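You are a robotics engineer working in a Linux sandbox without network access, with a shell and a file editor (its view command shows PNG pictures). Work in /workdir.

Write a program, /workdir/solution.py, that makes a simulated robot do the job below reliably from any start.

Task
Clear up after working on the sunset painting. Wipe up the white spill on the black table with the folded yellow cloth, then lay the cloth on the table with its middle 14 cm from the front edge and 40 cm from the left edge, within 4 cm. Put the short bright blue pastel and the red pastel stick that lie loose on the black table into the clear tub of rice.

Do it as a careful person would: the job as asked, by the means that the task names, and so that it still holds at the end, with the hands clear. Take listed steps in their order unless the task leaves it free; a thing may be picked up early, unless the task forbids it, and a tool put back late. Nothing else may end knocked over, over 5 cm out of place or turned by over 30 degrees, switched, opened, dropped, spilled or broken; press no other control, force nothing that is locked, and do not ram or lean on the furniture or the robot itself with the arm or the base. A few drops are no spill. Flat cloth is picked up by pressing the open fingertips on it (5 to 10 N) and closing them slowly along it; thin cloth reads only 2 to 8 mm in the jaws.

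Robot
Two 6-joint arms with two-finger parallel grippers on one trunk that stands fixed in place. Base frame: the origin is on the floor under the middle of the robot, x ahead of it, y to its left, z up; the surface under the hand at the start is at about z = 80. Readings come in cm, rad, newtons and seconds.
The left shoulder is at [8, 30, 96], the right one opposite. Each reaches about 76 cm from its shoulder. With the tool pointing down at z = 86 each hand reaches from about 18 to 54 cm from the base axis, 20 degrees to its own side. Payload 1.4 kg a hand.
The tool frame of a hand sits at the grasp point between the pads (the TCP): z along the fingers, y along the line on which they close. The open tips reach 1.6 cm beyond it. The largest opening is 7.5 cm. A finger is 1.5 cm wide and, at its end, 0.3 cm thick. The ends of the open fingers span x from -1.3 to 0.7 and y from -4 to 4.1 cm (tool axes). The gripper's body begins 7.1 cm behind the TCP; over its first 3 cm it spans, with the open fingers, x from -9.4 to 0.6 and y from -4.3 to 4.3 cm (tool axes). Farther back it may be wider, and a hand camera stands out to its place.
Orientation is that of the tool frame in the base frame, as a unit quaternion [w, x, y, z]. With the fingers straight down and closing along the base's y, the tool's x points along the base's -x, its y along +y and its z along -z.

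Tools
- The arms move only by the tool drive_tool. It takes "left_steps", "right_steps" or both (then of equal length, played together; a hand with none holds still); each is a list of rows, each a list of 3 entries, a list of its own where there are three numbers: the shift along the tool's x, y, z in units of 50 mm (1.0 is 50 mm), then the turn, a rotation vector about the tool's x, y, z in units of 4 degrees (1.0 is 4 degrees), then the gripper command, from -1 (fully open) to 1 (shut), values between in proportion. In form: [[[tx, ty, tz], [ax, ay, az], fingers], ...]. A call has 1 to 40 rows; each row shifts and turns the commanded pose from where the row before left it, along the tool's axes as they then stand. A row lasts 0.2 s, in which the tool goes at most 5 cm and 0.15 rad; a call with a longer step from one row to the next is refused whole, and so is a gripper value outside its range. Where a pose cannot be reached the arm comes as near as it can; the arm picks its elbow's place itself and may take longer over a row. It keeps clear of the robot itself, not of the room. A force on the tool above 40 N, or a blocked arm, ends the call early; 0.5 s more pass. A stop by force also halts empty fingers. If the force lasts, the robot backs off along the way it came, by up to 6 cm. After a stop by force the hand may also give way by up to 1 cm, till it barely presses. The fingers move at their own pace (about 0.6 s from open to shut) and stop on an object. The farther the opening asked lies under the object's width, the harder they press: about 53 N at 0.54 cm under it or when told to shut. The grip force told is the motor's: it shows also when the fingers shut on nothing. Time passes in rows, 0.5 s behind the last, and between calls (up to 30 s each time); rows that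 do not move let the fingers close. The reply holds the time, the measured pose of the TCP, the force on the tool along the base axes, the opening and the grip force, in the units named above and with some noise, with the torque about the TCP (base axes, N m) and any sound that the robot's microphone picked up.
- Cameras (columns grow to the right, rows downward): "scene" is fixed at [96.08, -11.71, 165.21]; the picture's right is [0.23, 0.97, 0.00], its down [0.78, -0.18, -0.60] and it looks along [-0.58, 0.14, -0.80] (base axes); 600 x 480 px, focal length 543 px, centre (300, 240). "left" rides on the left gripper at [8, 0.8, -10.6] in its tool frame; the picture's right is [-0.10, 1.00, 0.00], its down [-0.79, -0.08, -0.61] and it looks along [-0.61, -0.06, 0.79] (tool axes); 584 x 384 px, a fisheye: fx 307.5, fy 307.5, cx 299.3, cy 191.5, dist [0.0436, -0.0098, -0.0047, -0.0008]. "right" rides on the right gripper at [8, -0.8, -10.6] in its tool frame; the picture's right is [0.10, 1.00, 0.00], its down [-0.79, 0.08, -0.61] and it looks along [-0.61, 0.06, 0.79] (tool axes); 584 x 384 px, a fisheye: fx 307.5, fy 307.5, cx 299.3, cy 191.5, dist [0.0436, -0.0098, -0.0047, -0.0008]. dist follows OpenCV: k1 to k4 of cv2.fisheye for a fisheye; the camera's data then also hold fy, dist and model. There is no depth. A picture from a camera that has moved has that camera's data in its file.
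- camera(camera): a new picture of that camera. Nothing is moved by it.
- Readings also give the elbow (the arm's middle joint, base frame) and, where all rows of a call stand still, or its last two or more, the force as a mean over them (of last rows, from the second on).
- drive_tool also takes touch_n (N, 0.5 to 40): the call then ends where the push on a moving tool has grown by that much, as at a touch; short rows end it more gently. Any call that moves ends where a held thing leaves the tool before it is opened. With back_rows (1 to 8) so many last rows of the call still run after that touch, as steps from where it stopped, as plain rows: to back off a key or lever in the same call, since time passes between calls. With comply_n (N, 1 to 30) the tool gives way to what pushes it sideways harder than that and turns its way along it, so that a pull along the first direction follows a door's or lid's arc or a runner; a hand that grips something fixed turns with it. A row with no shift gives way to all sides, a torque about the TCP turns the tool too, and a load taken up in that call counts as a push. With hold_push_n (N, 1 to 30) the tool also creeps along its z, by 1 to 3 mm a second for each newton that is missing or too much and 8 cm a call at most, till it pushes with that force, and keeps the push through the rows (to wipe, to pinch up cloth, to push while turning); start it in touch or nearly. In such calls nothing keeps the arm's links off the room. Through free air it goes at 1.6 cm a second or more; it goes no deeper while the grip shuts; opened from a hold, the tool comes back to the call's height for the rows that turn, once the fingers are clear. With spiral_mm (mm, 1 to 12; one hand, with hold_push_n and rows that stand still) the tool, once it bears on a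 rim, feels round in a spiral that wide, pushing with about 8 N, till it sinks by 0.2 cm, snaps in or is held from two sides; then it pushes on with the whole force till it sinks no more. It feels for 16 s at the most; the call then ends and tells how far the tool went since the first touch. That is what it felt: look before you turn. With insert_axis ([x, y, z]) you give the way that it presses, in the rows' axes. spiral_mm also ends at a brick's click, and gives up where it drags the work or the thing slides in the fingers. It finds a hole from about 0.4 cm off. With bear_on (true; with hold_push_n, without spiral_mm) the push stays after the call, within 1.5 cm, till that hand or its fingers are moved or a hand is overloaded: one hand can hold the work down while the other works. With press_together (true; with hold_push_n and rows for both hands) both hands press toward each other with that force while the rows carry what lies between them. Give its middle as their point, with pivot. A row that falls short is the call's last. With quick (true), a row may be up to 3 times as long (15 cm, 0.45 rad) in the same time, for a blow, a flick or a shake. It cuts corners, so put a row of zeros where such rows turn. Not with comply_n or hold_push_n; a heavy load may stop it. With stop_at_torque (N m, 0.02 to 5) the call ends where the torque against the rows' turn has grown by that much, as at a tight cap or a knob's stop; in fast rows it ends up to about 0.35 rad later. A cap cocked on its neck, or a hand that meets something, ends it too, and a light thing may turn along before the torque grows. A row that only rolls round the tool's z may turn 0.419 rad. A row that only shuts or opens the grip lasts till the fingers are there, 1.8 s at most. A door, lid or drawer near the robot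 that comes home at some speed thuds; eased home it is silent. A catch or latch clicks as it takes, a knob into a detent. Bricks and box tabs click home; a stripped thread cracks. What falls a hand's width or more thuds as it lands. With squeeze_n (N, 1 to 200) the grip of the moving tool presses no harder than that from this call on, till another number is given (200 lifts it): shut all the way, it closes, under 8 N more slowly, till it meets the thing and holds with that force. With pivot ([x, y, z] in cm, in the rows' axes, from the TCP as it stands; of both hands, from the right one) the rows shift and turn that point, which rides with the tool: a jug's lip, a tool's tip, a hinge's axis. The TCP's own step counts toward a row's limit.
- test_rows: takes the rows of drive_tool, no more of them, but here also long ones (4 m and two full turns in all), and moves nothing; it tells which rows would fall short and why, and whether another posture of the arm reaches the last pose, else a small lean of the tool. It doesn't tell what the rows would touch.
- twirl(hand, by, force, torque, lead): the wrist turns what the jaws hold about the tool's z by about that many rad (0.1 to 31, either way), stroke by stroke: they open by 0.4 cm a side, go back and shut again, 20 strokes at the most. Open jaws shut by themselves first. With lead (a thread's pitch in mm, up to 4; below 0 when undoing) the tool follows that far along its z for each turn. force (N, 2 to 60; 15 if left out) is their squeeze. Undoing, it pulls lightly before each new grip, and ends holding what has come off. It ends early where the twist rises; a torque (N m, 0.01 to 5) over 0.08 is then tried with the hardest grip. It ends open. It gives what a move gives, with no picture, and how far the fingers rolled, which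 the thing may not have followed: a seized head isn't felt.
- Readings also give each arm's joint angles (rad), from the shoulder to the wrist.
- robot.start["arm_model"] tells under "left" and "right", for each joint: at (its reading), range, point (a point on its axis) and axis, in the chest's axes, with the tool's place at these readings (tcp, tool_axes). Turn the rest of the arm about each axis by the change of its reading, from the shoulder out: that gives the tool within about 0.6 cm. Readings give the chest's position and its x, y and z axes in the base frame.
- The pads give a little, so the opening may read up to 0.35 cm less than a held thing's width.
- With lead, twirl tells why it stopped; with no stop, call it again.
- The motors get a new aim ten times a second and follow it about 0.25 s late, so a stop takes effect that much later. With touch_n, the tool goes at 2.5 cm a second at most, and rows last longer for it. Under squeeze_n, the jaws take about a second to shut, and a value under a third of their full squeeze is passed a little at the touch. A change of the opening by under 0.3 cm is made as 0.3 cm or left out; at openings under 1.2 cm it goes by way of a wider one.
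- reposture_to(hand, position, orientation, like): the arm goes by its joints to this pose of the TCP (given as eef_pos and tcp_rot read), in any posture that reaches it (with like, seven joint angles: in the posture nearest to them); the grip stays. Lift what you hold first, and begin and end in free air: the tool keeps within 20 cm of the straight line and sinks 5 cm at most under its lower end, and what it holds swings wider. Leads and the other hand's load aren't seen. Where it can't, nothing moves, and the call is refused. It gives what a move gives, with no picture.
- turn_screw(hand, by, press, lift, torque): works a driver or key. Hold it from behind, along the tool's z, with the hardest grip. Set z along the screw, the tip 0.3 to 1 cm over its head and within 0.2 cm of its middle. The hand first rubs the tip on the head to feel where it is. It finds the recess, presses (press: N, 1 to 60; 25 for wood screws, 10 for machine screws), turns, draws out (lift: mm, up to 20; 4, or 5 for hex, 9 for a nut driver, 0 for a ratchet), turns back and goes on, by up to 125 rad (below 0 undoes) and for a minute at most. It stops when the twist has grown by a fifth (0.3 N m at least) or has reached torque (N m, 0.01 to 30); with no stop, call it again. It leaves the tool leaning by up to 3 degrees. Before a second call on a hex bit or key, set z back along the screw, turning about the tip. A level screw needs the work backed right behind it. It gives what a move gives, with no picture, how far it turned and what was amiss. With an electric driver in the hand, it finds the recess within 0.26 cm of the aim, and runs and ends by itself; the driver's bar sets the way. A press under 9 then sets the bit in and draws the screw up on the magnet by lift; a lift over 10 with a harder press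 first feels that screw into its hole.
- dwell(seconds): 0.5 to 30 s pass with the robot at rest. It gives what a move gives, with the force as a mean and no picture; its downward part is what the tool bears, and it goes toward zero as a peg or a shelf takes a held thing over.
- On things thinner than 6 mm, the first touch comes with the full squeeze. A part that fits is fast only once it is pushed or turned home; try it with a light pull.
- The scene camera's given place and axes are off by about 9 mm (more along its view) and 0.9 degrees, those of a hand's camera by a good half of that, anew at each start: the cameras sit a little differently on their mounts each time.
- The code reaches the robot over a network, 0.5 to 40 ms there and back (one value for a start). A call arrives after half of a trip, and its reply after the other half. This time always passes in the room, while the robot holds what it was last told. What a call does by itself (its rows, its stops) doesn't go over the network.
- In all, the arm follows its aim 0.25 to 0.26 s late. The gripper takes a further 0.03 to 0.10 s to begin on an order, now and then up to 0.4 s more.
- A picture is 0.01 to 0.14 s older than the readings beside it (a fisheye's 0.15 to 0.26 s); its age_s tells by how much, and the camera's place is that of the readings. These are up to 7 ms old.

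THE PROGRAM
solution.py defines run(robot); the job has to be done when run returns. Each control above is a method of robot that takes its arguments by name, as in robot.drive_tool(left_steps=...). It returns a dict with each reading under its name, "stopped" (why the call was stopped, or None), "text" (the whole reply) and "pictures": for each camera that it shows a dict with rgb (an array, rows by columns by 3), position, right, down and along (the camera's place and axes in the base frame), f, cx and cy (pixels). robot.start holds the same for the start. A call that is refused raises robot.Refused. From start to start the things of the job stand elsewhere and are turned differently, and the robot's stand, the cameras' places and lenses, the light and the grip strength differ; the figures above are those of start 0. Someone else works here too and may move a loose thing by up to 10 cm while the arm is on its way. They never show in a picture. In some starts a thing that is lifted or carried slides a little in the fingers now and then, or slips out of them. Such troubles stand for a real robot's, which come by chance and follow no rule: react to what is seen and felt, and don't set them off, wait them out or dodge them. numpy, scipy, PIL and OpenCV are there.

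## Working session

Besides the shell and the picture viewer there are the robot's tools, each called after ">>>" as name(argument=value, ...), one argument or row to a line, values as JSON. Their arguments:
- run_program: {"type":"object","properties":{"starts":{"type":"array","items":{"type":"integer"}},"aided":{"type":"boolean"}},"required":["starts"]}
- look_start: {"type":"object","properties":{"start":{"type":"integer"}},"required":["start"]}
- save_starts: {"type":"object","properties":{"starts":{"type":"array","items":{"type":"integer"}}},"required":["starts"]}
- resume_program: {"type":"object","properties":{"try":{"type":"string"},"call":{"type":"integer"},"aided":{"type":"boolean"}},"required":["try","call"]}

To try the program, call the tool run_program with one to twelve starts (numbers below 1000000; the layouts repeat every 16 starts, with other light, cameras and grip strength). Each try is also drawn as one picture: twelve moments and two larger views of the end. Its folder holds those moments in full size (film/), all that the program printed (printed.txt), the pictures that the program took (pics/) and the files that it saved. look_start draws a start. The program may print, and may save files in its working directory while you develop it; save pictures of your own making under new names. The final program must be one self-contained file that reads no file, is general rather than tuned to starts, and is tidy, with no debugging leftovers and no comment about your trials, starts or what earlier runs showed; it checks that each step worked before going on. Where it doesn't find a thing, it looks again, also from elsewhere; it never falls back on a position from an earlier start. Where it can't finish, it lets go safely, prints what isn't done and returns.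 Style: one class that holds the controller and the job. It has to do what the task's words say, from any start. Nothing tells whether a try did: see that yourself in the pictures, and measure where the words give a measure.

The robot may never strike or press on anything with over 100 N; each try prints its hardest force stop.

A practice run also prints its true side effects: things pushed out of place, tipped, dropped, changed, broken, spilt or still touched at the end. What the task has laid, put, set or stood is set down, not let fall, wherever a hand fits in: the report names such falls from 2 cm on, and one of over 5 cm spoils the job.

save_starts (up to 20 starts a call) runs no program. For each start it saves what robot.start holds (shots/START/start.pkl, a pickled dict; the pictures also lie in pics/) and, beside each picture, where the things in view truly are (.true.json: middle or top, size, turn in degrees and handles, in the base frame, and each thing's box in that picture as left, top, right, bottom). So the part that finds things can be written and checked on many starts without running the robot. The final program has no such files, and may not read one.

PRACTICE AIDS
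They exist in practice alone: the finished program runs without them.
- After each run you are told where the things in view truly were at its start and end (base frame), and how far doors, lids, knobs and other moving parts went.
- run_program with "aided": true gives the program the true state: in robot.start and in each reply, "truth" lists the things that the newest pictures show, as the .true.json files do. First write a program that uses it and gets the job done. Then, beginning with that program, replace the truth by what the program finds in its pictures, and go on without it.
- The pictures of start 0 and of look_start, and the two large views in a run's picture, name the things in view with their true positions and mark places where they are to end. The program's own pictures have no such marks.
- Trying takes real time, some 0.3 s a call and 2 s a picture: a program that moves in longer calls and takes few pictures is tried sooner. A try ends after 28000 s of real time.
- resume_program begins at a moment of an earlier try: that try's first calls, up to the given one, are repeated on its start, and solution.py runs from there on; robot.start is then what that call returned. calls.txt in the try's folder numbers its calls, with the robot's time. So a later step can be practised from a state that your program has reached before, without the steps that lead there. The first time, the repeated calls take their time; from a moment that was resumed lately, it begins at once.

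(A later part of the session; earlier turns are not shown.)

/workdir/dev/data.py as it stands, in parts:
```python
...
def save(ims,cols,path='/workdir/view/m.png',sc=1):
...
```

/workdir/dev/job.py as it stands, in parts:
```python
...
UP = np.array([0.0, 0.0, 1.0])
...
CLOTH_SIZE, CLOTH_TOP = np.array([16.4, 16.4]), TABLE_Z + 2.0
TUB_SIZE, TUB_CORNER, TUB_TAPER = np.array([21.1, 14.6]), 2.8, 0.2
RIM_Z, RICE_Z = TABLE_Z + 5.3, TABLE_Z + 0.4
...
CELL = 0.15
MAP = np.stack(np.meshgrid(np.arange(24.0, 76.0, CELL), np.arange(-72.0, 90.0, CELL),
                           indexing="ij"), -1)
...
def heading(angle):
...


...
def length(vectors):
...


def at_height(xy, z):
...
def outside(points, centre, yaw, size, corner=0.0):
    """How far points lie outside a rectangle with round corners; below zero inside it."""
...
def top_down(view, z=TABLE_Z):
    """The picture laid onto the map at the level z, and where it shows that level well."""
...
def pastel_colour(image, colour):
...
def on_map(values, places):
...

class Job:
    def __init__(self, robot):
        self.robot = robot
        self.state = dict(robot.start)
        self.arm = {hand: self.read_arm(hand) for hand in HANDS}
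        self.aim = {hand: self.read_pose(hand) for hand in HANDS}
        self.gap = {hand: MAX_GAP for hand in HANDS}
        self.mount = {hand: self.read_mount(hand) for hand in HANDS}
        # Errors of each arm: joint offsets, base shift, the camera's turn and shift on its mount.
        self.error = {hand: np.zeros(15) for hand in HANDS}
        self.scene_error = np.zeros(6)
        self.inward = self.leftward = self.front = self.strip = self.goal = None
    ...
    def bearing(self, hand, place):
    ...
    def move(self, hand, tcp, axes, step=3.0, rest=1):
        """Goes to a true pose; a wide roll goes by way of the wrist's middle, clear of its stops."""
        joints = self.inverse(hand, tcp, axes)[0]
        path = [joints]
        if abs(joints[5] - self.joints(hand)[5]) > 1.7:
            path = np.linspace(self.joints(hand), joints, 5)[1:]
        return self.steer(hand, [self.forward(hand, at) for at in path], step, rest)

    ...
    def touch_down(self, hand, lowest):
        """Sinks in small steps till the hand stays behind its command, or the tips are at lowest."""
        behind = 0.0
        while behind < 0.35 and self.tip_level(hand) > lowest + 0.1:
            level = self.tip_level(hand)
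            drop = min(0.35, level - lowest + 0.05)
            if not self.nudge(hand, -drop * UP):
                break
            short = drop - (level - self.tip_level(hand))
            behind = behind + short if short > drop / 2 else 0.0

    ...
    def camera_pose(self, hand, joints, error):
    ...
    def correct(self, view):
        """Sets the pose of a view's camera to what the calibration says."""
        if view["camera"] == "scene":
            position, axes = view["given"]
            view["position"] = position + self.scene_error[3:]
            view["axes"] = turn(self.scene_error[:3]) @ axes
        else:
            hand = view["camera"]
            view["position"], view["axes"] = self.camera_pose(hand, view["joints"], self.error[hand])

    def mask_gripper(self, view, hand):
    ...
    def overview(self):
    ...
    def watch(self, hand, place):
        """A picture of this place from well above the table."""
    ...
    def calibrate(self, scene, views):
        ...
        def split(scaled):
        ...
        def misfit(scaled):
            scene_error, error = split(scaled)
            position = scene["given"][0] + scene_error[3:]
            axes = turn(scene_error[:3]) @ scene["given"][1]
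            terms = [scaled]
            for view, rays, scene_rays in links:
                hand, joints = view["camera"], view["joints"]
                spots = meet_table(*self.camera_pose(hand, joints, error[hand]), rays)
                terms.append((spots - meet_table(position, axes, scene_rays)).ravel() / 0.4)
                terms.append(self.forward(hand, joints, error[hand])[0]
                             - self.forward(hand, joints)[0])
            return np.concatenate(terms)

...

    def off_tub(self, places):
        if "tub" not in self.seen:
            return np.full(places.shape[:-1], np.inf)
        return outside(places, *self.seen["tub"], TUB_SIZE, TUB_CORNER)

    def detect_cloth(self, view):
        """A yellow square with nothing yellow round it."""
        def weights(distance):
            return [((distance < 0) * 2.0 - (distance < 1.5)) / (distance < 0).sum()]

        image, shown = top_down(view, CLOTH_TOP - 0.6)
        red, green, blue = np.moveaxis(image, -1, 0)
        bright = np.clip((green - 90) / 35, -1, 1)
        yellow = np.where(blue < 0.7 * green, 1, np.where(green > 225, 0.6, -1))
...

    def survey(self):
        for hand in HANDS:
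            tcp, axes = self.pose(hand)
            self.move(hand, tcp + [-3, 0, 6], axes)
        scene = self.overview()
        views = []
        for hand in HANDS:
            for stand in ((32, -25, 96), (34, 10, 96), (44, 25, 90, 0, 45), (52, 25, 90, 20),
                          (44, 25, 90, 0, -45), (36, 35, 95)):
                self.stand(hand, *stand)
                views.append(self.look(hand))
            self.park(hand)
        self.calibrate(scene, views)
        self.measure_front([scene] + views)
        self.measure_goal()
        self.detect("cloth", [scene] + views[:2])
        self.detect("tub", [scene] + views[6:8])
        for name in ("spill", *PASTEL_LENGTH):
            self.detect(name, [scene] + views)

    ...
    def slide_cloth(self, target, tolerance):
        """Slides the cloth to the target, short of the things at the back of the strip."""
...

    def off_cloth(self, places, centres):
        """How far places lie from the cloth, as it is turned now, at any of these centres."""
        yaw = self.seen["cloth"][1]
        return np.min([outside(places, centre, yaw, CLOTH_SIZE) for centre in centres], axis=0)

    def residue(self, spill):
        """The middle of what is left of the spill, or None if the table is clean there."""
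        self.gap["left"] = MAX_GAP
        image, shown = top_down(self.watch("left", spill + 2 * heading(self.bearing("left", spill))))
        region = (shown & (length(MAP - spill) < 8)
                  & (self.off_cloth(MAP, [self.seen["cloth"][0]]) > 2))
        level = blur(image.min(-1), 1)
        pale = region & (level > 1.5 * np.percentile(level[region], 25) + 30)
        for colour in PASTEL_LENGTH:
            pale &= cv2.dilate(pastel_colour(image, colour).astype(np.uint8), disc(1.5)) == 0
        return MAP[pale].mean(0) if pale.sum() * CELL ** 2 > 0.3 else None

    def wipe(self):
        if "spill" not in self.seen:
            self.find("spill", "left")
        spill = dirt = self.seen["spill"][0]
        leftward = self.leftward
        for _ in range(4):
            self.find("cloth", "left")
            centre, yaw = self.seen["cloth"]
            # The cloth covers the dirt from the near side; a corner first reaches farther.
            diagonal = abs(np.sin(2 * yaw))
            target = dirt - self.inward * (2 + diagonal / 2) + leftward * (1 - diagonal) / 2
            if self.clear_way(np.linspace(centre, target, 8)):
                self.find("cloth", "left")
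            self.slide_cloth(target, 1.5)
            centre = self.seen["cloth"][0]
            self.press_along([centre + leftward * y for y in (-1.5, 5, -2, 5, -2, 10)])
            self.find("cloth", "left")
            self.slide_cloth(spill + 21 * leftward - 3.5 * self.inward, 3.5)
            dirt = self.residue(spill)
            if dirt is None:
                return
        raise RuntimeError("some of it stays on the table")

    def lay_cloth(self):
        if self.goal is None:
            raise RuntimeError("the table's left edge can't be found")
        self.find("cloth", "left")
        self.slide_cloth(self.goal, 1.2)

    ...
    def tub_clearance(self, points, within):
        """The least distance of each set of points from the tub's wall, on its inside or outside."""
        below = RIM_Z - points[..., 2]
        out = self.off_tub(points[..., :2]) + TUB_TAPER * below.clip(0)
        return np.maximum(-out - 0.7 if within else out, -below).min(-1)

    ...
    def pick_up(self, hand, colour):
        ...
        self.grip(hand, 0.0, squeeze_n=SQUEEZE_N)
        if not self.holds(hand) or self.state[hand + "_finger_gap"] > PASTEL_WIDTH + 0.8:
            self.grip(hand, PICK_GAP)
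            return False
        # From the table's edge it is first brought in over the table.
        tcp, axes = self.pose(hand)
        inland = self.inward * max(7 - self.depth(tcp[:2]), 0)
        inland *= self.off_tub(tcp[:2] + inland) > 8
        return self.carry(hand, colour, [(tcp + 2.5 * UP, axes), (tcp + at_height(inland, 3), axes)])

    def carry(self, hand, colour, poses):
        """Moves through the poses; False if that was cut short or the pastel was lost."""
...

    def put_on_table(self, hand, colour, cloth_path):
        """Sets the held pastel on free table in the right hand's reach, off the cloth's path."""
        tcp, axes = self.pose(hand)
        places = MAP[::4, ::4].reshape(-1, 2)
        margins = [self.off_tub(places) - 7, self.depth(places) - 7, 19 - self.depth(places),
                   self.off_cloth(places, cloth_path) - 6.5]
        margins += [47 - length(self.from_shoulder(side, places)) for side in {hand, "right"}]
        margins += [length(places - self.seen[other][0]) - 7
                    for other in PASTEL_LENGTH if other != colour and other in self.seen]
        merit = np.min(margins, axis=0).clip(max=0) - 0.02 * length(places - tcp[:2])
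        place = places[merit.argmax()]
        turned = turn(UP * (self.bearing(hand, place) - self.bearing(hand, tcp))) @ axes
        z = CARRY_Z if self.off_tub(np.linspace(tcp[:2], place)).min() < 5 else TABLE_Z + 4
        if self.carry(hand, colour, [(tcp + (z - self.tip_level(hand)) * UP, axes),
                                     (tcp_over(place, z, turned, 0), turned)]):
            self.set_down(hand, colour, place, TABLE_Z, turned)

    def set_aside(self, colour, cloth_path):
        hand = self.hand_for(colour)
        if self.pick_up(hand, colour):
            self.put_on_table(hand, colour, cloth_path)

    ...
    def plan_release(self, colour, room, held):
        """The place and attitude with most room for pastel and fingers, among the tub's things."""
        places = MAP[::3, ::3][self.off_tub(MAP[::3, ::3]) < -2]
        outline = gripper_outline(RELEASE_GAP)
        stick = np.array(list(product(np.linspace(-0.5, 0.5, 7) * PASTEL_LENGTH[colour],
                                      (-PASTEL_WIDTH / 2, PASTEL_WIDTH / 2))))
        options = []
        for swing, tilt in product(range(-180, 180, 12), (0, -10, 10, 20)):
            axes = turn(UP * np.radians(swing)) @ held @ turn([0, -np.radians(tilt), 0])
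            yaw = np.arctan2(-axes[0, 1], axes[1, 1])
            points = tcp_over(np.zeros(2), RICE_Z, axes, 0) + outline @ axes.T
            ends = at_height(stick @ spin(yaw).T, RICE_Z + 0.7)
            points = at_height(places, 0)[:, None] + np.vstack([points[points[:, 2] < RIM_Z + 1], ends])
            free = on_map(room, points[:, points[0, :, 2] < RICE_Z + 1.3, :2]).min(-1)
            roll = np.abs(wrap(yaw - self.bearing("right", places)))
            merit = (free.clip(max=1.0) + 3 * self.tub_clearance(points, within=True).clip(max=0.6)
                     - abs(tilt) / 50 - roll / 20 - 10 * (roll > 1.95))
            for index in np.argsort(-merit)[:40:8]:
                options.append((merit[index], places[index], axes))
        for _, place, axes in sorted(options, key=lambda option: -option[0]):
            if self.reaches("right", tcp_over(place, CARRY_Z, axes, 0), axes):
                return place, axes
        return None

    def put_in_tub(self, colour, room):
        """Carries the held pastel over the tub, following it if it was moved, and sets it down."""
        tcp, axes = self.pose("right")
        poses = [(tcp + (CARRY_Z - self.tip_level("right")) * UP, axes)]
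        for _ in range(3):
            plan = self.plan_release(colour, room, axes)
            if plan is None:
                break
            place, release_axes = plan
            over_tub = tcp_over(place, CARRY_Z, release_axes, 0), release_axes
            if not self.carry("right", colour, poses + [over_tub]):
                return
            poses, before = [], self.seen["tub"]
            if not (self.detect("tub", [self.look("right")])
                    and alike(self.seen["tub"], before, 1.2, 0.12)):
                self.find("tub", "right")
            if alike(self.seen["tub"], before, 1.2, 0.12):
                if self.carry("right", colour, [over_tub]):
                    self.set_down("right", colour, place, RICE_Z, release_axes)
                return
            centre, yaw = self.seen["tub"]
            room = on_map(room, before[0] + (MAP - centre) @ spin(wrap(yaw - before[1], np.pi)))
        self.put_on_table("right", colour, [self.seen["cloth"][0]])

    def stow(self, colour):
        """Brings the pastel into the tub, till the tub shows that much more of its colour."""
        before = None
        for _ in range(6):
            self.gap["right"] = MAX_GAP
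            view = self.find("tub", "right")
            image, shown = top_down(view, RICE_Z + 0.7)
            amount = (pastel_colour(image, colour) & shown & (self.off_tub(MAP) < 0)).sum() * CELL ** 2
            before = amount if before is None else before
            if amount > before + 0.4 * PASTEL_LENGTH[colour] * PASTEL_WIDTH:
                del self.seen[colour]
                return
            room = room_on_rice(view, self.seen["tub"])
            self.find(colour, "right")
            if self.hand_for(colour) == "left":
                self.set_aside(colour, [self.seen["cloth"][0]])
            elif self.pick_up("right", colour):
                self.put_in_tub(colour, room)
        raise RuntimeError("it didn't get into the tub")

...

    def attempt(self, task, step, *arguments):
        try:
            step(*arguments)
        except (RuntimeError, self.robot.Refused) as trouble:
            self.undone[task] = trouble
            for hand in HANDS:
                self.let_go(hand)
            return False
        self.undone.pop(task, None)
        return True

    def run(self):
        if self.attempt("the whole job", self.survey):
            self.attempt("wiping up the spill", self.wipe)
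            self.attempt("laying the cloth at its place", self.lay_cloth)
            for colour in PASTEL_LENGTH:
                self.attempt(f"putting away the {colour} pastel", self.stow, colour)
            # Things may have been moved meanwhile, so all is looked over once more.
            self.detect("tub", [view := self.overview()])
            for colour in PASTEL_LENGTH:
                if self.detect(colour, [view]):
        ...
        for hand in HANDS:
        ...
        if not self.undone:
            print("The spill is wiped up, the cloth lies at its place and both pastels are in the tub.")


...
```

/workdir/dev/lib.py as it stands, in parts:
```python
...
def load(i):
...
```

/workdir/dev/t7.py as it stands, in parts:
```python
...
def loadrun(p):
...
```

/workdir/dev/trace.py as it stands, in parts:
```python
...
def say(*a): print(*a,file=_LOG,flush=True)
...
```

```bash
cd /workdir; ls shots | tr '\n' ' '; ls shots/12 shots/12/pics; python3 - <<'E'
import json,glob,pickle
for s in (12,15,16,21,38,3):
    d=pickle.load(open(f'runs/020_start{s}/views.pkl','rb'))
    for t in d['start'].get('truth',[]):
        if 'table' in t['name'].lower():
            print(s,t, 'goal',d['goal'])
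E
```

```text
0 1 10 11 12 13 14 15 2 3 4 5 6 7 8 9 shots/12:
pics
start.pkl

shots/12/pics:
000_left.json
000_left.png
000_left.true.json
000_right.json
000_right.png
000_right.true.json
000_scene.json
000_scene.png
000_scene.true.json
12 {'name': 'work table', 'top': [81.5, 4.6, 80.0], 'size': [134.8, 85.0], 'yaw': -90.0} goal [51.6267844  33.91460314]
15 {'name': 'work table', 'top': [81.5, 4.6, 80.0], 'size': [134.8, 85.0], 'yaw': -90.0} goal [52.3624225  33.85326932]
16 {'name': 'work table', 'top': [81.5, 4.6, 80.0], 'size': [134.8, 85.0], 'yaw': -90.0} goal [52.1 34.1]
21 {'name': 'work table', 'top': [81.5, 9.6, 80.0], 'size': [134.8, 85.0], 'yaw': -90.0} goal [52.40300089 38.50309226]
38 {'name': 'work table', 'top': [81.5, -0.4, 80.0], 'size': [134.8, 85.0], 'yaw': -90.0} goal [52.46398451 28.30217167]
3 {'name': 'work table', 'top': [76.5, 9.6, 80.0], 'size': [134.8, 85.0], 'yaw': -90.0} goal [47.308431   39.14757475]
```

```bash
cd /workdir/dev; cp job.py job_v3.py; cat > partial.py <<'E'

# off-target first wipe
_sc=Job.slide_cloth
def _sc2(s,target,tol):
    if not getattr(s,'_once',False):
        s._once=True; target=target-s.inward*5.5
        say('off-target',target)
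    return _sc(s,target,tol)
Job.slide_cloth=_sc2
def _only(s):
    s.survey(); s.attempt('wipe',s.wipe); s.overview()
Job.run=_only
E
cat job.py trace.py partial.py > ../solution.py
```

```text
(no output)
```

>>> run_program(
  starts=[0,5,10],
  aided=true,
)

```text
start 0: the program ran to its end; ended at 320 s after 171 calls; force stops 0; side effects: none; picture: runs/021_start0/film.png
truly, at the start (base frame, cm): folded cleaning cloth middle [48.8, 29.3, 81.0], turned -176.0 degrees; work table top [81.5, 4.6, 80.0], turned -90.0 degrees; cobalt pastel middle [40.7, -12.4, 80.6], turned -100.0 degrees; rice tub middle [47.4, -30.0, 82.6], turned -21.0 degrees; scarlet pastel middle [53.5, -11.7, 80.6], turned 172.0 degrees; lavender pastel middle [41.6, -30.3, 80.8], turned -12.0 degrees; terracotta pastel middle [40.5, -32.6, 80.9], turned -12.0 degrees; pale green pastel middle [42.0, -31.4, 80.9], turned -9.0 degrees; yellow pastel middle [43.4, -30.2, 80.9], turned -60.0 degrees; pink pastel middle [43.6, -28.1, 80.9], turned -27.0 degrees; brown pastel middle [44.3, -34.0, 81.1], turned -39.0 degrees; red pastel middle [45.1, -32.7, 80.9], turned -37.0 degrees; orange pastel middle [46.3, -30.9, 80.9], turned -179.0 degrees; vermilion pastel middle [47.2, -33.0, 80.9], turned -41.0 degrees; mauve pastel middle [46.0, -25.3, 80.9], turned -68.0 degrees; slate grey pastel middle [49.8, -29.4, 81.1], turned -14.0 degrees
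truly, at the end (base frame, cm): folded cleaning cloth middle [51.9, 22.1, 81.0], turned -145.0 degrees; work table top [81.5, 4.6, 80.0], turned -90.0 degrees; cobalt pastel middle [40.7, -12.4, 80.6], turned -100.0 degrees; rice tub middle [47.4, -30.0, 82.6], turned -21.0 degrees; scarlet pastel middle [53.5, -11.7, 80.6], turned 172.0 degrees; terracotta pastel middle [40.5, -32.6, 80.9], turned -12.0 degrees; pale green pastel middle [42.0, -31.4, 80.9], turned -9.0 degrees; lavender pastel middle [41.6, -30.3, 80.8], turned -12.0 degrees; brown pastel middle [44.3, -34.0, 81.1], turned -39.0 degrees; yellow pastel middle [43.4, -30.2, 80.9], turned -60.0 degrees; red pastel middle [45.1, -32.7, 80.9], turned -37.0 degrees; pink pastel middle [43.6, -28.1, 80.9], turned -27.0 degrees; orange pastel middle [46.3, -30.9, 80.9], turned -179.0 degrees; vermilion pastel middle [47.2, -33.0, 80.9], turned -41.0 degrees; mauve pastel middle [46.0, -25.3, 80.9], turned -68.0 degrees; violet pastel middle [50.1, -32.2, 80.8], turned -67.0 degrees

start 5: the program ran to its end; ended at 361 s after 210 calls; force stops 0; side effects: none; picture: runs/021_start5/film.png
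truly, at the start (base frame, cm): folded cleaning cloth middle [48.1, 36.8, 81.0], turned 100.0 degrees; work table top [81.5, 9.6, 80.0], turned -90.0 degrees; cobalt pastel middle [49.2, -2.6, 80.6], turned 105.0 degrees; rice tub middle [46.9, -25.7, 82.6], turned -163.0 degrees; scarlet pastel middle [54.0, -11.3, 80.6], turned -23.0 degrees; navy pastel middle [41.2, -29.6, 80.9], turned 144.0 degrees; aubergine pastel middle [41.2, -27.7, 80.9], turned 149.0 degrees; black pastel middle [38.6, -26.0, 81.0], turned 147.0 degrees; indigo pastel middle [44.3, -30.8, 81.0], turned 147.0 degrees; deep violet pastel middle [40.7, -25.2, 81.0], turned 87.0 degrees; slate grey pastel middle [45.4, -27.7, 81.1], turned -155.0 degrees; violet pastel middle [43.4, -25.6, 80.8], turned 152.0 degrees; vermilion pastel middle [45.2, -23.2, 80.9], turned 178.0 degrees; tangerine pastel middle [48.3, -29.6, 80.8], turned 161.0 degrees; orange pastel middle [47.2, -24.3, 80.9], turned 40.0 degrees; peach pastel middle [50.3, -30.3, 80.9], turned 161.0 degrees
truly, at the end (base frame, cm): folded cleaning cloth middle [51.9, 26.0, 81.0], turned 134.0 degrees; work table top [81.5, 9.6, 80.0], turned -90.0 degrees; cobalt pastel middle [47.4, -7.2, 80.6], turned 101.0 degrees; rice tub middle [46.9, -25.7, 82.6], turned -163.0 degrees; scarlet pastel middle [54.0, -11.3, 80.6], turned -23.0 degrees; navy pastel middle [41.2, -29.6, 80.9], turned 144.0 degrees; black pastel middle [38.6, -26.0, 81.0], turned 147.0 degrees; aubergine pastel middle [41.2, -27.7, 80.9], turned 149.0 degrees; indigo pastel middle [44.3, -30.8, 81.0], turned 147.0 degrees; deep violet pastel middle [40.7, -25.2, 81.0], turned 87.0 degrees; violet pastel middle [43.4, -25.6, 80.8], turned 152.0 degrees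; slate grey pastel middle [45.4, -27.7, 81.1], turned -155.0 degrees; vermilion pastel middle [45.2, -23.2, 80.9], turned 178.0 degrees; orange pastel middle [47.2, -24.3, 80.9], turned 40.0 degrees; peach pastel middle [50.3, -30.3, 80.9], turned 161.0 degrees; red pastel middle [47.0, -22.2, 80.9], turned -178.0 degrees

start 10: the program ran to its end; ended at 249 s after 137 calls; force stops 0; side effects: none; picture: runs/021_start10/film.png
truly, at the start (base frame, cm): folded cleaning cloth middle [53.2, 32.6, 81.0], turned -127.0 degrees; work table top [81.5, 4.6, 80.0], turned -90.0 degrees; cobalt pastel middle [39.9, -20.4, 80.6], turned -162.0 degrees; rice tub middle [51.2, -37.5, 82.6], turned 160.0 degrees; scarlet pastel middle [46.7, -14.0, 80.6], turned -143.0 degrees; black pastel middle [44.3, -32.7, 81.0], turned 110.0 degrees; deep violet pastel middle [46.6, -33.4, 81.0], turned 50.0 degrees; aubergine pastel middle [45.4, -35.7, 80.9], turned 112.0 degrees; navy pastel middle [44.3, -37.2, 80.9], turned 107.0 degrees; violet pastel middle [48.5, -35.4, 80.8], turned 115.0 degrees; indigo pastel middle [46.1, -40.0, 81.0], turned 110.0 degrees; slate grey pastel middle [48.8, -38.2, 81.1], turned 168.0 degrees; vermilion pastel middle [51.3, -34.5, 80.9], turned 141.0 degrees; orange pastel middle [52.3, -36.6, 80.9], turned 3.0 degrees; red pastel middle [53.4, -34.7, 80.9], turned 145.0 degrees; brown pastel middle [54.2, -33.4, 81.1], turned 143.0 degrees
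truly, at the end (base frame, cm): folded cleaning cloth middle [51.3, 21.5, 81.0], turned -110.0 degrees; work table top [81.5, 4.6, 80.0], turned -90.0 degrees; cobalt pastel middle [39.9, -20.4, 80.6], turned -162.0 degrees; rice tub middle [51.2, -37.5, 82.6], turned 160.0 degrees; scarlet pastel middle [46.7, -14.0, 80.6], turned -143.0 degrees; navy pastel middle [44.3, -37.2, 80.9], turned 107.0 degrees; black pastel middle [44.3, -32.7, 81.0], turned 110.0 degrees; aubergine pastel middle [45.4, -35.7, 80.9], turned 112.0 degrees; indigo pastel middle [46.1, -40.0, 81.0], turned 110.0 degrees; deep violet pastel middle [46.6, -33.4, 81.0], turned 50.0 degrees; slate grey pastel middle [48.8, -38.2, 81.1], turned 168.0 degrees; violet pastel middle [48.5, -35.4, 80.8], turned 115.0 degrees; tangerine pastel middle [50.0, -41.4, 80.8], turned 124.0 degrees; peach pastel middle [51.2, -43.2, 80.9], turned 124.0 degrees; vermilion pastel middle [51.3, -34.5, 80.9], turned 141.0 degrees; orange pastel middle [52.3, -36.6, 80.9], turned 3.0 degrees
```

```bash
cd /workdir/dev; for s in 0 5 10; do echo == $s; grep -E "off-target|residue|spill|attempt" ../runs/021_start$s/log.txt | cut -c1-160; done; cat t7.py; cat data.py; python3 - <<'E'
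from t7 import *
ims=[]
for s in (0,5,10):
    r=f'/workdir/runs/021_start{s}'
    d=pickle.load(open(r+'/views.pkl','rb'))
    calls=[int(l.split()[0]) for l in open(r+'/log.txt') if ' residue ' in l]
    for n,v,se in d['views']:
        if n in calls[:1]+calls[-1:]: ims.append(v['rgb'])
save(ims,2,sc=0.9)
E
```

```text
== 0
37 49s detect spill scene [54.8  3.5] 0 | true 
off-target [47.3  4. ]
96 171s residue [57.5  2. ]
169 317s residue None
169 317s attempt wipe True {} cpu 10.7
== 5
37 48s detect spill scene [54.9  8.3] 0 | true 
off-target [47.2  8.8]
135 216s residue [57.1  4.4]
208 357s residue None
208 357s attempt wipe True {} cpu 11.3
== 10
37 50s detect spill scene [55.   3.4] 0 | true 
off-target [47.1  3.4]
86 153s residue [57.3  2.3]
135 246s residue None
135 246s attempt wipe True {} cpu 7.8
from data import *
from job import *
def loadrun(p):
    d=pickle.load(open(f'/workdir/runs/{p}/views.pkl','rb'))
    class P: start=d['start']
    j=Job(P()); j.error=d['error']; j.front=d['front']; j.inward=d['inward']; j.leftward=spin(np.pi/2)@j.inward; j.strip=d['strip']; j.goal=d['goal']
    return j,{n:(v,s) for n,v,s in d['views']},d
if __name__=='__main__':
    j,V,d=loadrun('015_start0'); print(list(V))
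    ims=[np.clip(V[n][0]['rgb']*1.3,0,255).astype(np.uint8) for n in (33,148,187,129,200,134)]
    v=V[33][0]
    for p in project(v,np.array([[x,73,80] for x in range(38,80,3)],float)): cv2.circle(ims[0],tuple(p.astype(int)),1,(255,0,0),-1)
    v,s=V[129]; tub=(np.array([47.4,-30.3]),np.radians(159)); room=room_on_rice(v,tub)
    m=(room<0)&(outside(MAP,*tub,TUB_SIZE,TUB_CORNER)<0)
    for p in project(v,at_height(MAP[m][::3],80.9)): cv2.circle(ims[3],tuple(p.astype(int)),0,(0,255,0),-1)
    save(ims,3)
import sys,pickle,glob,numpy as np,cv2
sys.path.insert(0,'/workdir/dev')
np.set_printoptions(precision=2, suppress=True, linewidth=200)
def sets():
    for f in sorted(glob.glob('/workdir/runs/013_start*/cal.pkl')+glob.glob('/workdir/runs/014_start*/cal.pkl'),key=lambda f:int(f.split('start')[1].split('/')[0])):
        d=pickle.load(open(f,'rb')); d['n']=int(f.split('start')[1].split('/')[0]); d['truth']={t['name']:t for t in d['start']['truth']}
        yield d
def show(im):  # map -> picture seen from the robot
    return np.ascontiguousarray(np.clip(im,0,255).astype(np.uint8)[::-1,::-1])
def save(ims,cols,path='/workdir/view/m.png',sc=1):
    ims=[np.dstack([i]*3) if i.ndim==2 else i for i in ims]
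    while len(ims)%cols: ims.append(ims[0]*0)
    o=np.vstack([np.hstack(ims[k:k+cols]) for k in range(0,len(ims),cols)])
    if sc!=1: o=cv2.resize(o,None,fx=sc,fy=sc,interpolation=cv2.INTER_AREA if sc<1 else cv2.INTER_NEAREST)
    cv2.imwrite(path,o[...,::-1])
```

View /workdir/view/m.png

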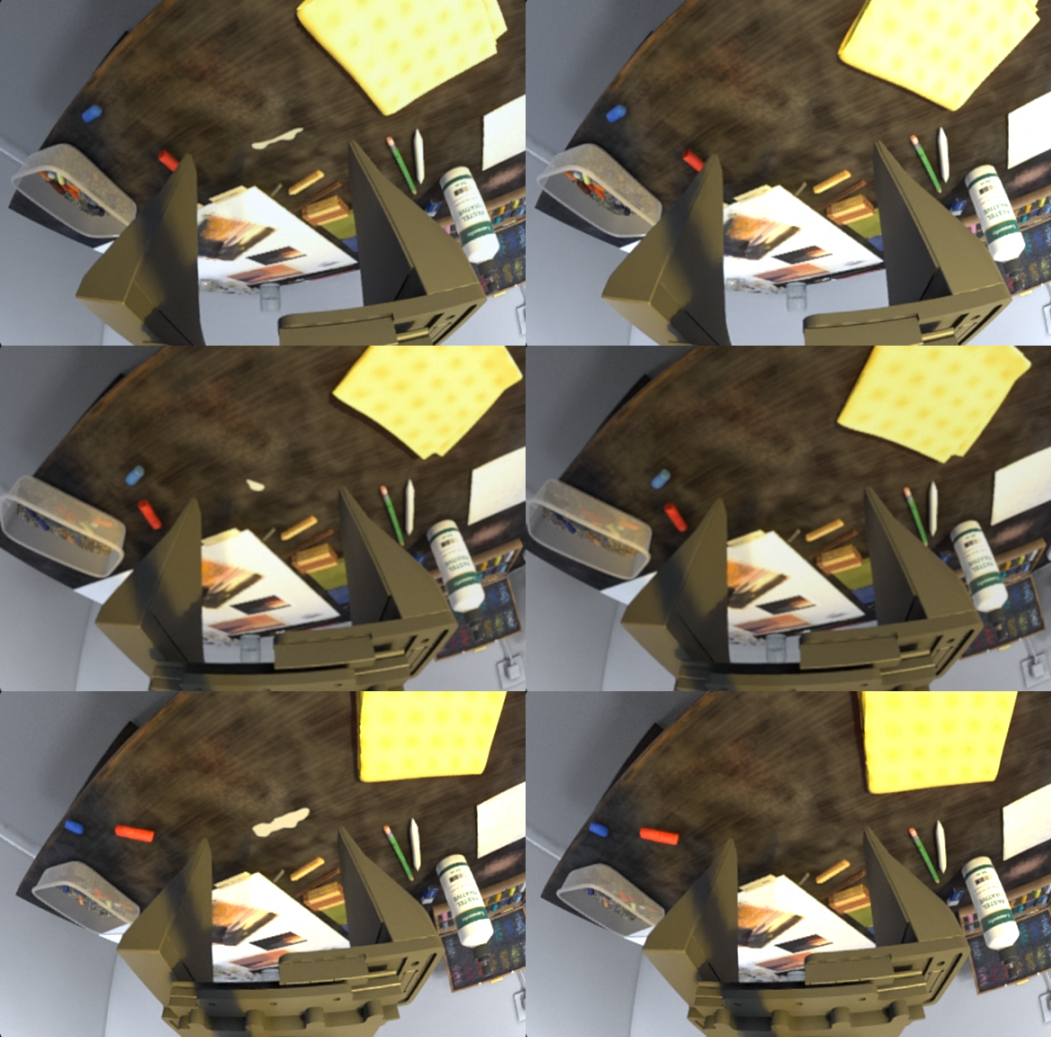

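```bash
cd /workdir/dev; python3 - <<'E'
s=open('job.py').read()
def rep(a,b,n=1):
    global s
    assert s.count(a)==n,(a,s.count(a))
    s=s.replace(a,b)

rep('''        """Goes to a true pose; a wide roll goes by way of the wrist's middle, clear of its stops."""''',
    '''        """Goes to a true pose; a wide roll follows the joints, clear of the wrist's stops."""''')
rep('''        """Sinks in small steps till the hand stays behind its command, or the tips are at lowest."""''',
    '''        """Sinks in small steps till the hand lags behind its command or the tips reach lowest."""''')
rep('''            hand = view["camera"]
            view["position"], view["axes"] = self.camera_pose(hand, view["joints"], self.error[hand])
''','''            hand, joints = view["camera"], view["joints"]
            view["position"], view["axes"] = self.camera_pose(hand, joints, self.error[hand])
''')
rep('''    def off_tub(self, places):
        if "tub" not in self.seen:
            return np.full(places.shape[:-1], np.inf)
        return outside(places, *self.seen["tub"], TUB_SIZE, TUB_CORNER)
''','''    def off_tub(self, places):
        """How far places lie outside the tub's rim."""
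        if "tub" not in self.seen:
            return np.full(places.shape[:-1], np.inf)
        return outside(places, *self.seen["tub"], TUB_SIZE, TUB_CORNER)

    def off_cloth(self, places, cloth_path=()):
        """How far places lie from the cloth, where it is and wherever it gets on this path."""
        if "cloth" not in self.seen:
            return np.full(places.shape[:-1], np.inf)
        centre, yaw = self.seen["cloth"]
        return np.min([outside(places, at, yaw, CLOTH_SIZE) for at in (centre, *cloth_path)], 0)
''')
rep('''    def off_cloth(self, places, centres):
        """How far places lie from the cloth, as it is turned now, at any of these centres."""
        yaw = self.seen["cloth"][1]
        return np.min([outside(places, centre, yaw, CLOTH_SIZE) for centre in centres], axis=0)

''','')
rep('''        image, shown = top_down(self.watch("left", spill + 2 * heading(self.bearing("left", spill))))
        region = (shown & (length(MAP - spill) < 8)
                  & (self.off_cloth(MAP, [self.seen["cloth"][0]]) > 2))
''','''        view = self.watch("left", spill + 2 * heading(self.bearing("left", spill)))
        image, shown = top_down(view)
        region = shown & (length(MAP - spill) < 8) & (self.off_cloth(MAP) > 2)
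        if not on_map(region, spill):
            raise RuntimeError("the wiped place can't be seen")
''')
rep('''        leftward = self.leftward
''','')
rep('''+ leftward * (1 - diagonal) / 2''','''+ self.leftward * (1 - diagonal) / 2''')
rep('''[centre + leftward * y for''','''[centre + self.leftward * y for''')
rep('''spill + 21 * leftward''','''spill + 21 * self.leftward''')
rep('''    def wipe(self):
''','''    def wipe(self):
        """Rubs the cloth to and fro over the spill and slides it off, till the table is clean."""
''')
rep('''    def lay_cloth(self):
''','''    def lay_cloth(self, tolerance):
''')
rep('self.slide_cloth(self.goal, 1.2)','self.slide_cloth(self.goal, tolerance)')
rep('''        """The least distance of each set of points from the tub's wall, on its inside or outside."""''',
    '''        """The least distance of each set of points from the tub's wall, inside or outside it."""''')
rep('''        return self.carry(hand, colour, [(tcp + 2.5 * UP, axes), (tcp + at_height(inland, 3), axes)])
''','''        return self.carry(hand, colour, [(tcp + 2.5 * UP, axes),
                                         (tcp + at_height(inland, 3), axes)])
''')
rep('def put_on_table(self, hand, colour, cloth_path):','def put_on_table(self, hand, colour, cloth_path=()):')
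rep('def set_aside(self, colour, cloth_path):','def set_aside(self, colour, cloth_path=()):')
rep('''        self.put_on_table("right", colour, [self.seen["cloth"][0]])''','''        self.put_on_table("right", colour)''')
rep('''self.set_aside(colour, [self.seen["cloth"][0]])''','''self.set_aside(colour)''')
rep('''            points = at_height(places, 0)[:, None] + np.vstack([points[points[:, 2] < RIM_Z + 1], ends])
''','''            points = np.vstack([points[points[:, 2] < RIM_Z + 1], ends])
            points = at_height(places, 0)[:, None] + points
''')
rep('''            amount = (pastel_colour(image, colour) & shown & (self.off_tub(MAP) < 0)).sum() * CELL ** 2
''','''            inside = shown & (self.off_tub(MAP) < 0)
            amount = (pastel_colour(image, colour) & inside).sum() * CELL ** 2
''')
rep('''            self.attempt("wiping up the spill", self.wipe)
            self.attempt("laying the cloth at its place", self.lay_cloth)
''','''            self.attempt("wiping up the spill", self.wipe)
            self.attempt("laying the cloth at its place", self.lay_cloth, 1.2)
''')
rep('''            self.attempt("laying the cloth at its place", self.lay_cloth)
''','''            self.attempt("laying the cloth at its place", self.lay_cloth, 2.0)
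''')
rep('''print("The spill is wiped up, the cloth lies at its place and both pastels are in the tub.")''',
    '''print("The spill is gone, the cloth lies at its place and both pastels are in the tub.")''')
rep('''    def attempt(self, task, step, *arguments):
''','''    def attempt(self, task, step, *arguments):
        """Does a step; if it fails, notes why and lets go safely."""
''')
rep('''    def survey(self):
''','''    def survey(self):
        """Looks over the table with both hands, calibrates, and notes its edges and the things."""
''')
rep('''class Job:
''','''class Job:
    """The controller of both arms and the job they do."""

''')
open('job.py','w').write(s)
E
awk 'length>100{print FILENAME":"FNR": "length}' job.py; python3 -m pyflakes job.py 2>&1 | head; python3 - <<'E'
import re,ast
s=open('/workdir/dev/job.py').read()
t=ast.parse(s)
names=[n.name for n in ast.walk(t) if isinstance(n,ast.FunctionDef)]+[x.id for n in t.body if isinstance(n,ast.Assign) for tg in n.targets for x in ast.walk(tg) if isinstance(x,ast.Name)]
print([n for n in names if len(re.findall(r'\b'+n+r'\b',s))<2])
E
cat faults.py
```

```text
python3.13: No module named pyflakes
['__init__']

# ======== fault injection (development only) ========
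_seed=[0]
def _inject():
    st={'pick':0,'tub':0,'stroke':0,'slip':0}
    rng=np.random.default_rng(_seed[0])
    mode=_seed[0]%3
    say('FAULT MODE',mode)
    def off(r): return r*heading(rng.uniform(0,6.28))
    pick=Job.pick_up; put=Job.put_in_tub; stroke=Job.stroke; carry=Job.carry
    def p(s,h,c):
        st['pick']+=1
        if mode==0 and st['pick'] in (1,3):
            while True:
                q=s.seen[c][0]+off(rng.uniform(4,10))
                if 2<s.depth(q)<23 and s.off_tub(q)>4: break
            s.seen[c]=q,s.seen[c][1]+rng.uniform(-.5,.5); say('FAULT pastel believed at',q)
        return pick(s,h,c)
    def t(s,c,room):
        st['tub']+=1
        if mode==0:
            while True:
                d=off(rng.uniform(3,10))
                if 8<s.depth(s.seen['tub'][0]+d)<18: break
            room=on_map(room,MAP-d); s.seen['tub']=s.seen['tub'][0]+d,s.seen['tub'][1]; say('FAULT tub believed at',s.seen['tub'])
        st['intub']=True
        try: return put(s,c,room)
        finally: st['intub']=False
    def k(s,target):
        st['stroke']+=1
        if mode==0 and st['stroke'] in (1,9):
            while True:
                q=s.seen['cloth'][0]+off(rng.uniform(5,10))
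                if 8<s.depth(q)<18: break
            s.seen['cloth']=q,s.seen['cloth'][1]; say('FAULT cloth believed at',q)
        return stroke(s,target)
    def c(s,h,col,poses):
        if mode>0 and st.get('intub') and len(poses)==2 and st['tub'] in (1,3):
            s.move(h,*poses[0],step=2.0)
            line=np.linspace(poses[0][0],poses[1][0],60); d=s.off_tub(line[:,:2])
            i=np.argmin(np.abs(d-(2.0 if mode==1 else 6)))
            r=turn(turn_vector(poses[1][1]@poses[0][1].T)*i/60)@poses[0][1]
            s.move(h,line[i],r,step=2.0); say('FAULT slip at',line[i])
            s.grip(h,2.5); s.grip(h,0.0)
            poses=[(line[i],r)]
        return carry(s,h,col,poses)
    Job.pick_up,Job.put_in_tub,Job.stroke,Job.carry=p,t,k,c
_run0=run
def run(robot):
    _seed[0]=int(robot.start['pictures']['scene']['rgb'].sum())%1000
    _inject(); _run0(robot)
```

```bash
cd /workdir/dev; python3 - <<'E'
from t7 import *
for r in sorted(glob.glob('/workdir/runs/01[78]_start*')+glob.glob('/workdir/runs/021_start*')):
    try: j,V,d=loadrun(r.split('/')[-1])
    except Exception as e: print(r,e); continue
    calls=[int(l.split()[0]) for l in open(r+'/log.txt') if ' residue ' in l]
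    out=[]
    for n in calls:
        v,se=V[n]; j.seen=se; sp=se['spill'][0]
        im,shown=top_down(v)
        region=shown&(length(MAP-sp)<8)&(j.off_cloth(MAP)>2)
        out.append((bool(on_map(region,sp)),round(region[length(MAP-sp)<6].mean(),2)))
    print(r.split('/')[-1],out,end='; ')
E
cp job.py ../solution.py; cp job.py job_v4.py
```

```text
017_start1 [(True, np.float64(1.0))]; 017_start10 [(True, np.float64(0.98))]; 017_start11 [(True, np.float64(1.0))]; 017_start13 [(True, np.float64(1.0))]; 017_start14 [(True, np.float64(1.0))]; 017_start3 [(True, np.float64(0.99))]; 017_start4 [(True, np.float64(1.0))]; 017_start6 [(True, np.float64(0.99))]; 017_start7 [(True, np.float64(1.0))]; 017_start8 [(True, np.float64(1.0))]; 018_start12 [(True, np.float64(1.0))]; 018_start15 [(True, np.float64(1.0))]; 018_start16 [(True, np.float64(1.0))]; 018_start18 [(True, np.float64(1.0))]; 018_start21 [(True, np.float64(1.0))]; 018_start25 [(True, np.float64(1.0))]; 018_start38 [(True, np.float64(1.0))]; 018_start41 [(True, np.float64(1.0))]; 018_start55 [(True, np.float64(1.0))]; 018_start67 [(True, np.float64(0.98))]; 018_start77 [(True, np.float64(1.0))]; 018_start94 [(True, np.float64(1.0))]; 021_start0 [(True, np.float64(1.0)), (True, np.float64(1.0))]; 021_start10 [(True, np.float64(1.0)), (True, np.float64(1.0))]; 021_start5 [(True, np.float64(1.0)), (True, np.float64(0.99))]; 
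```

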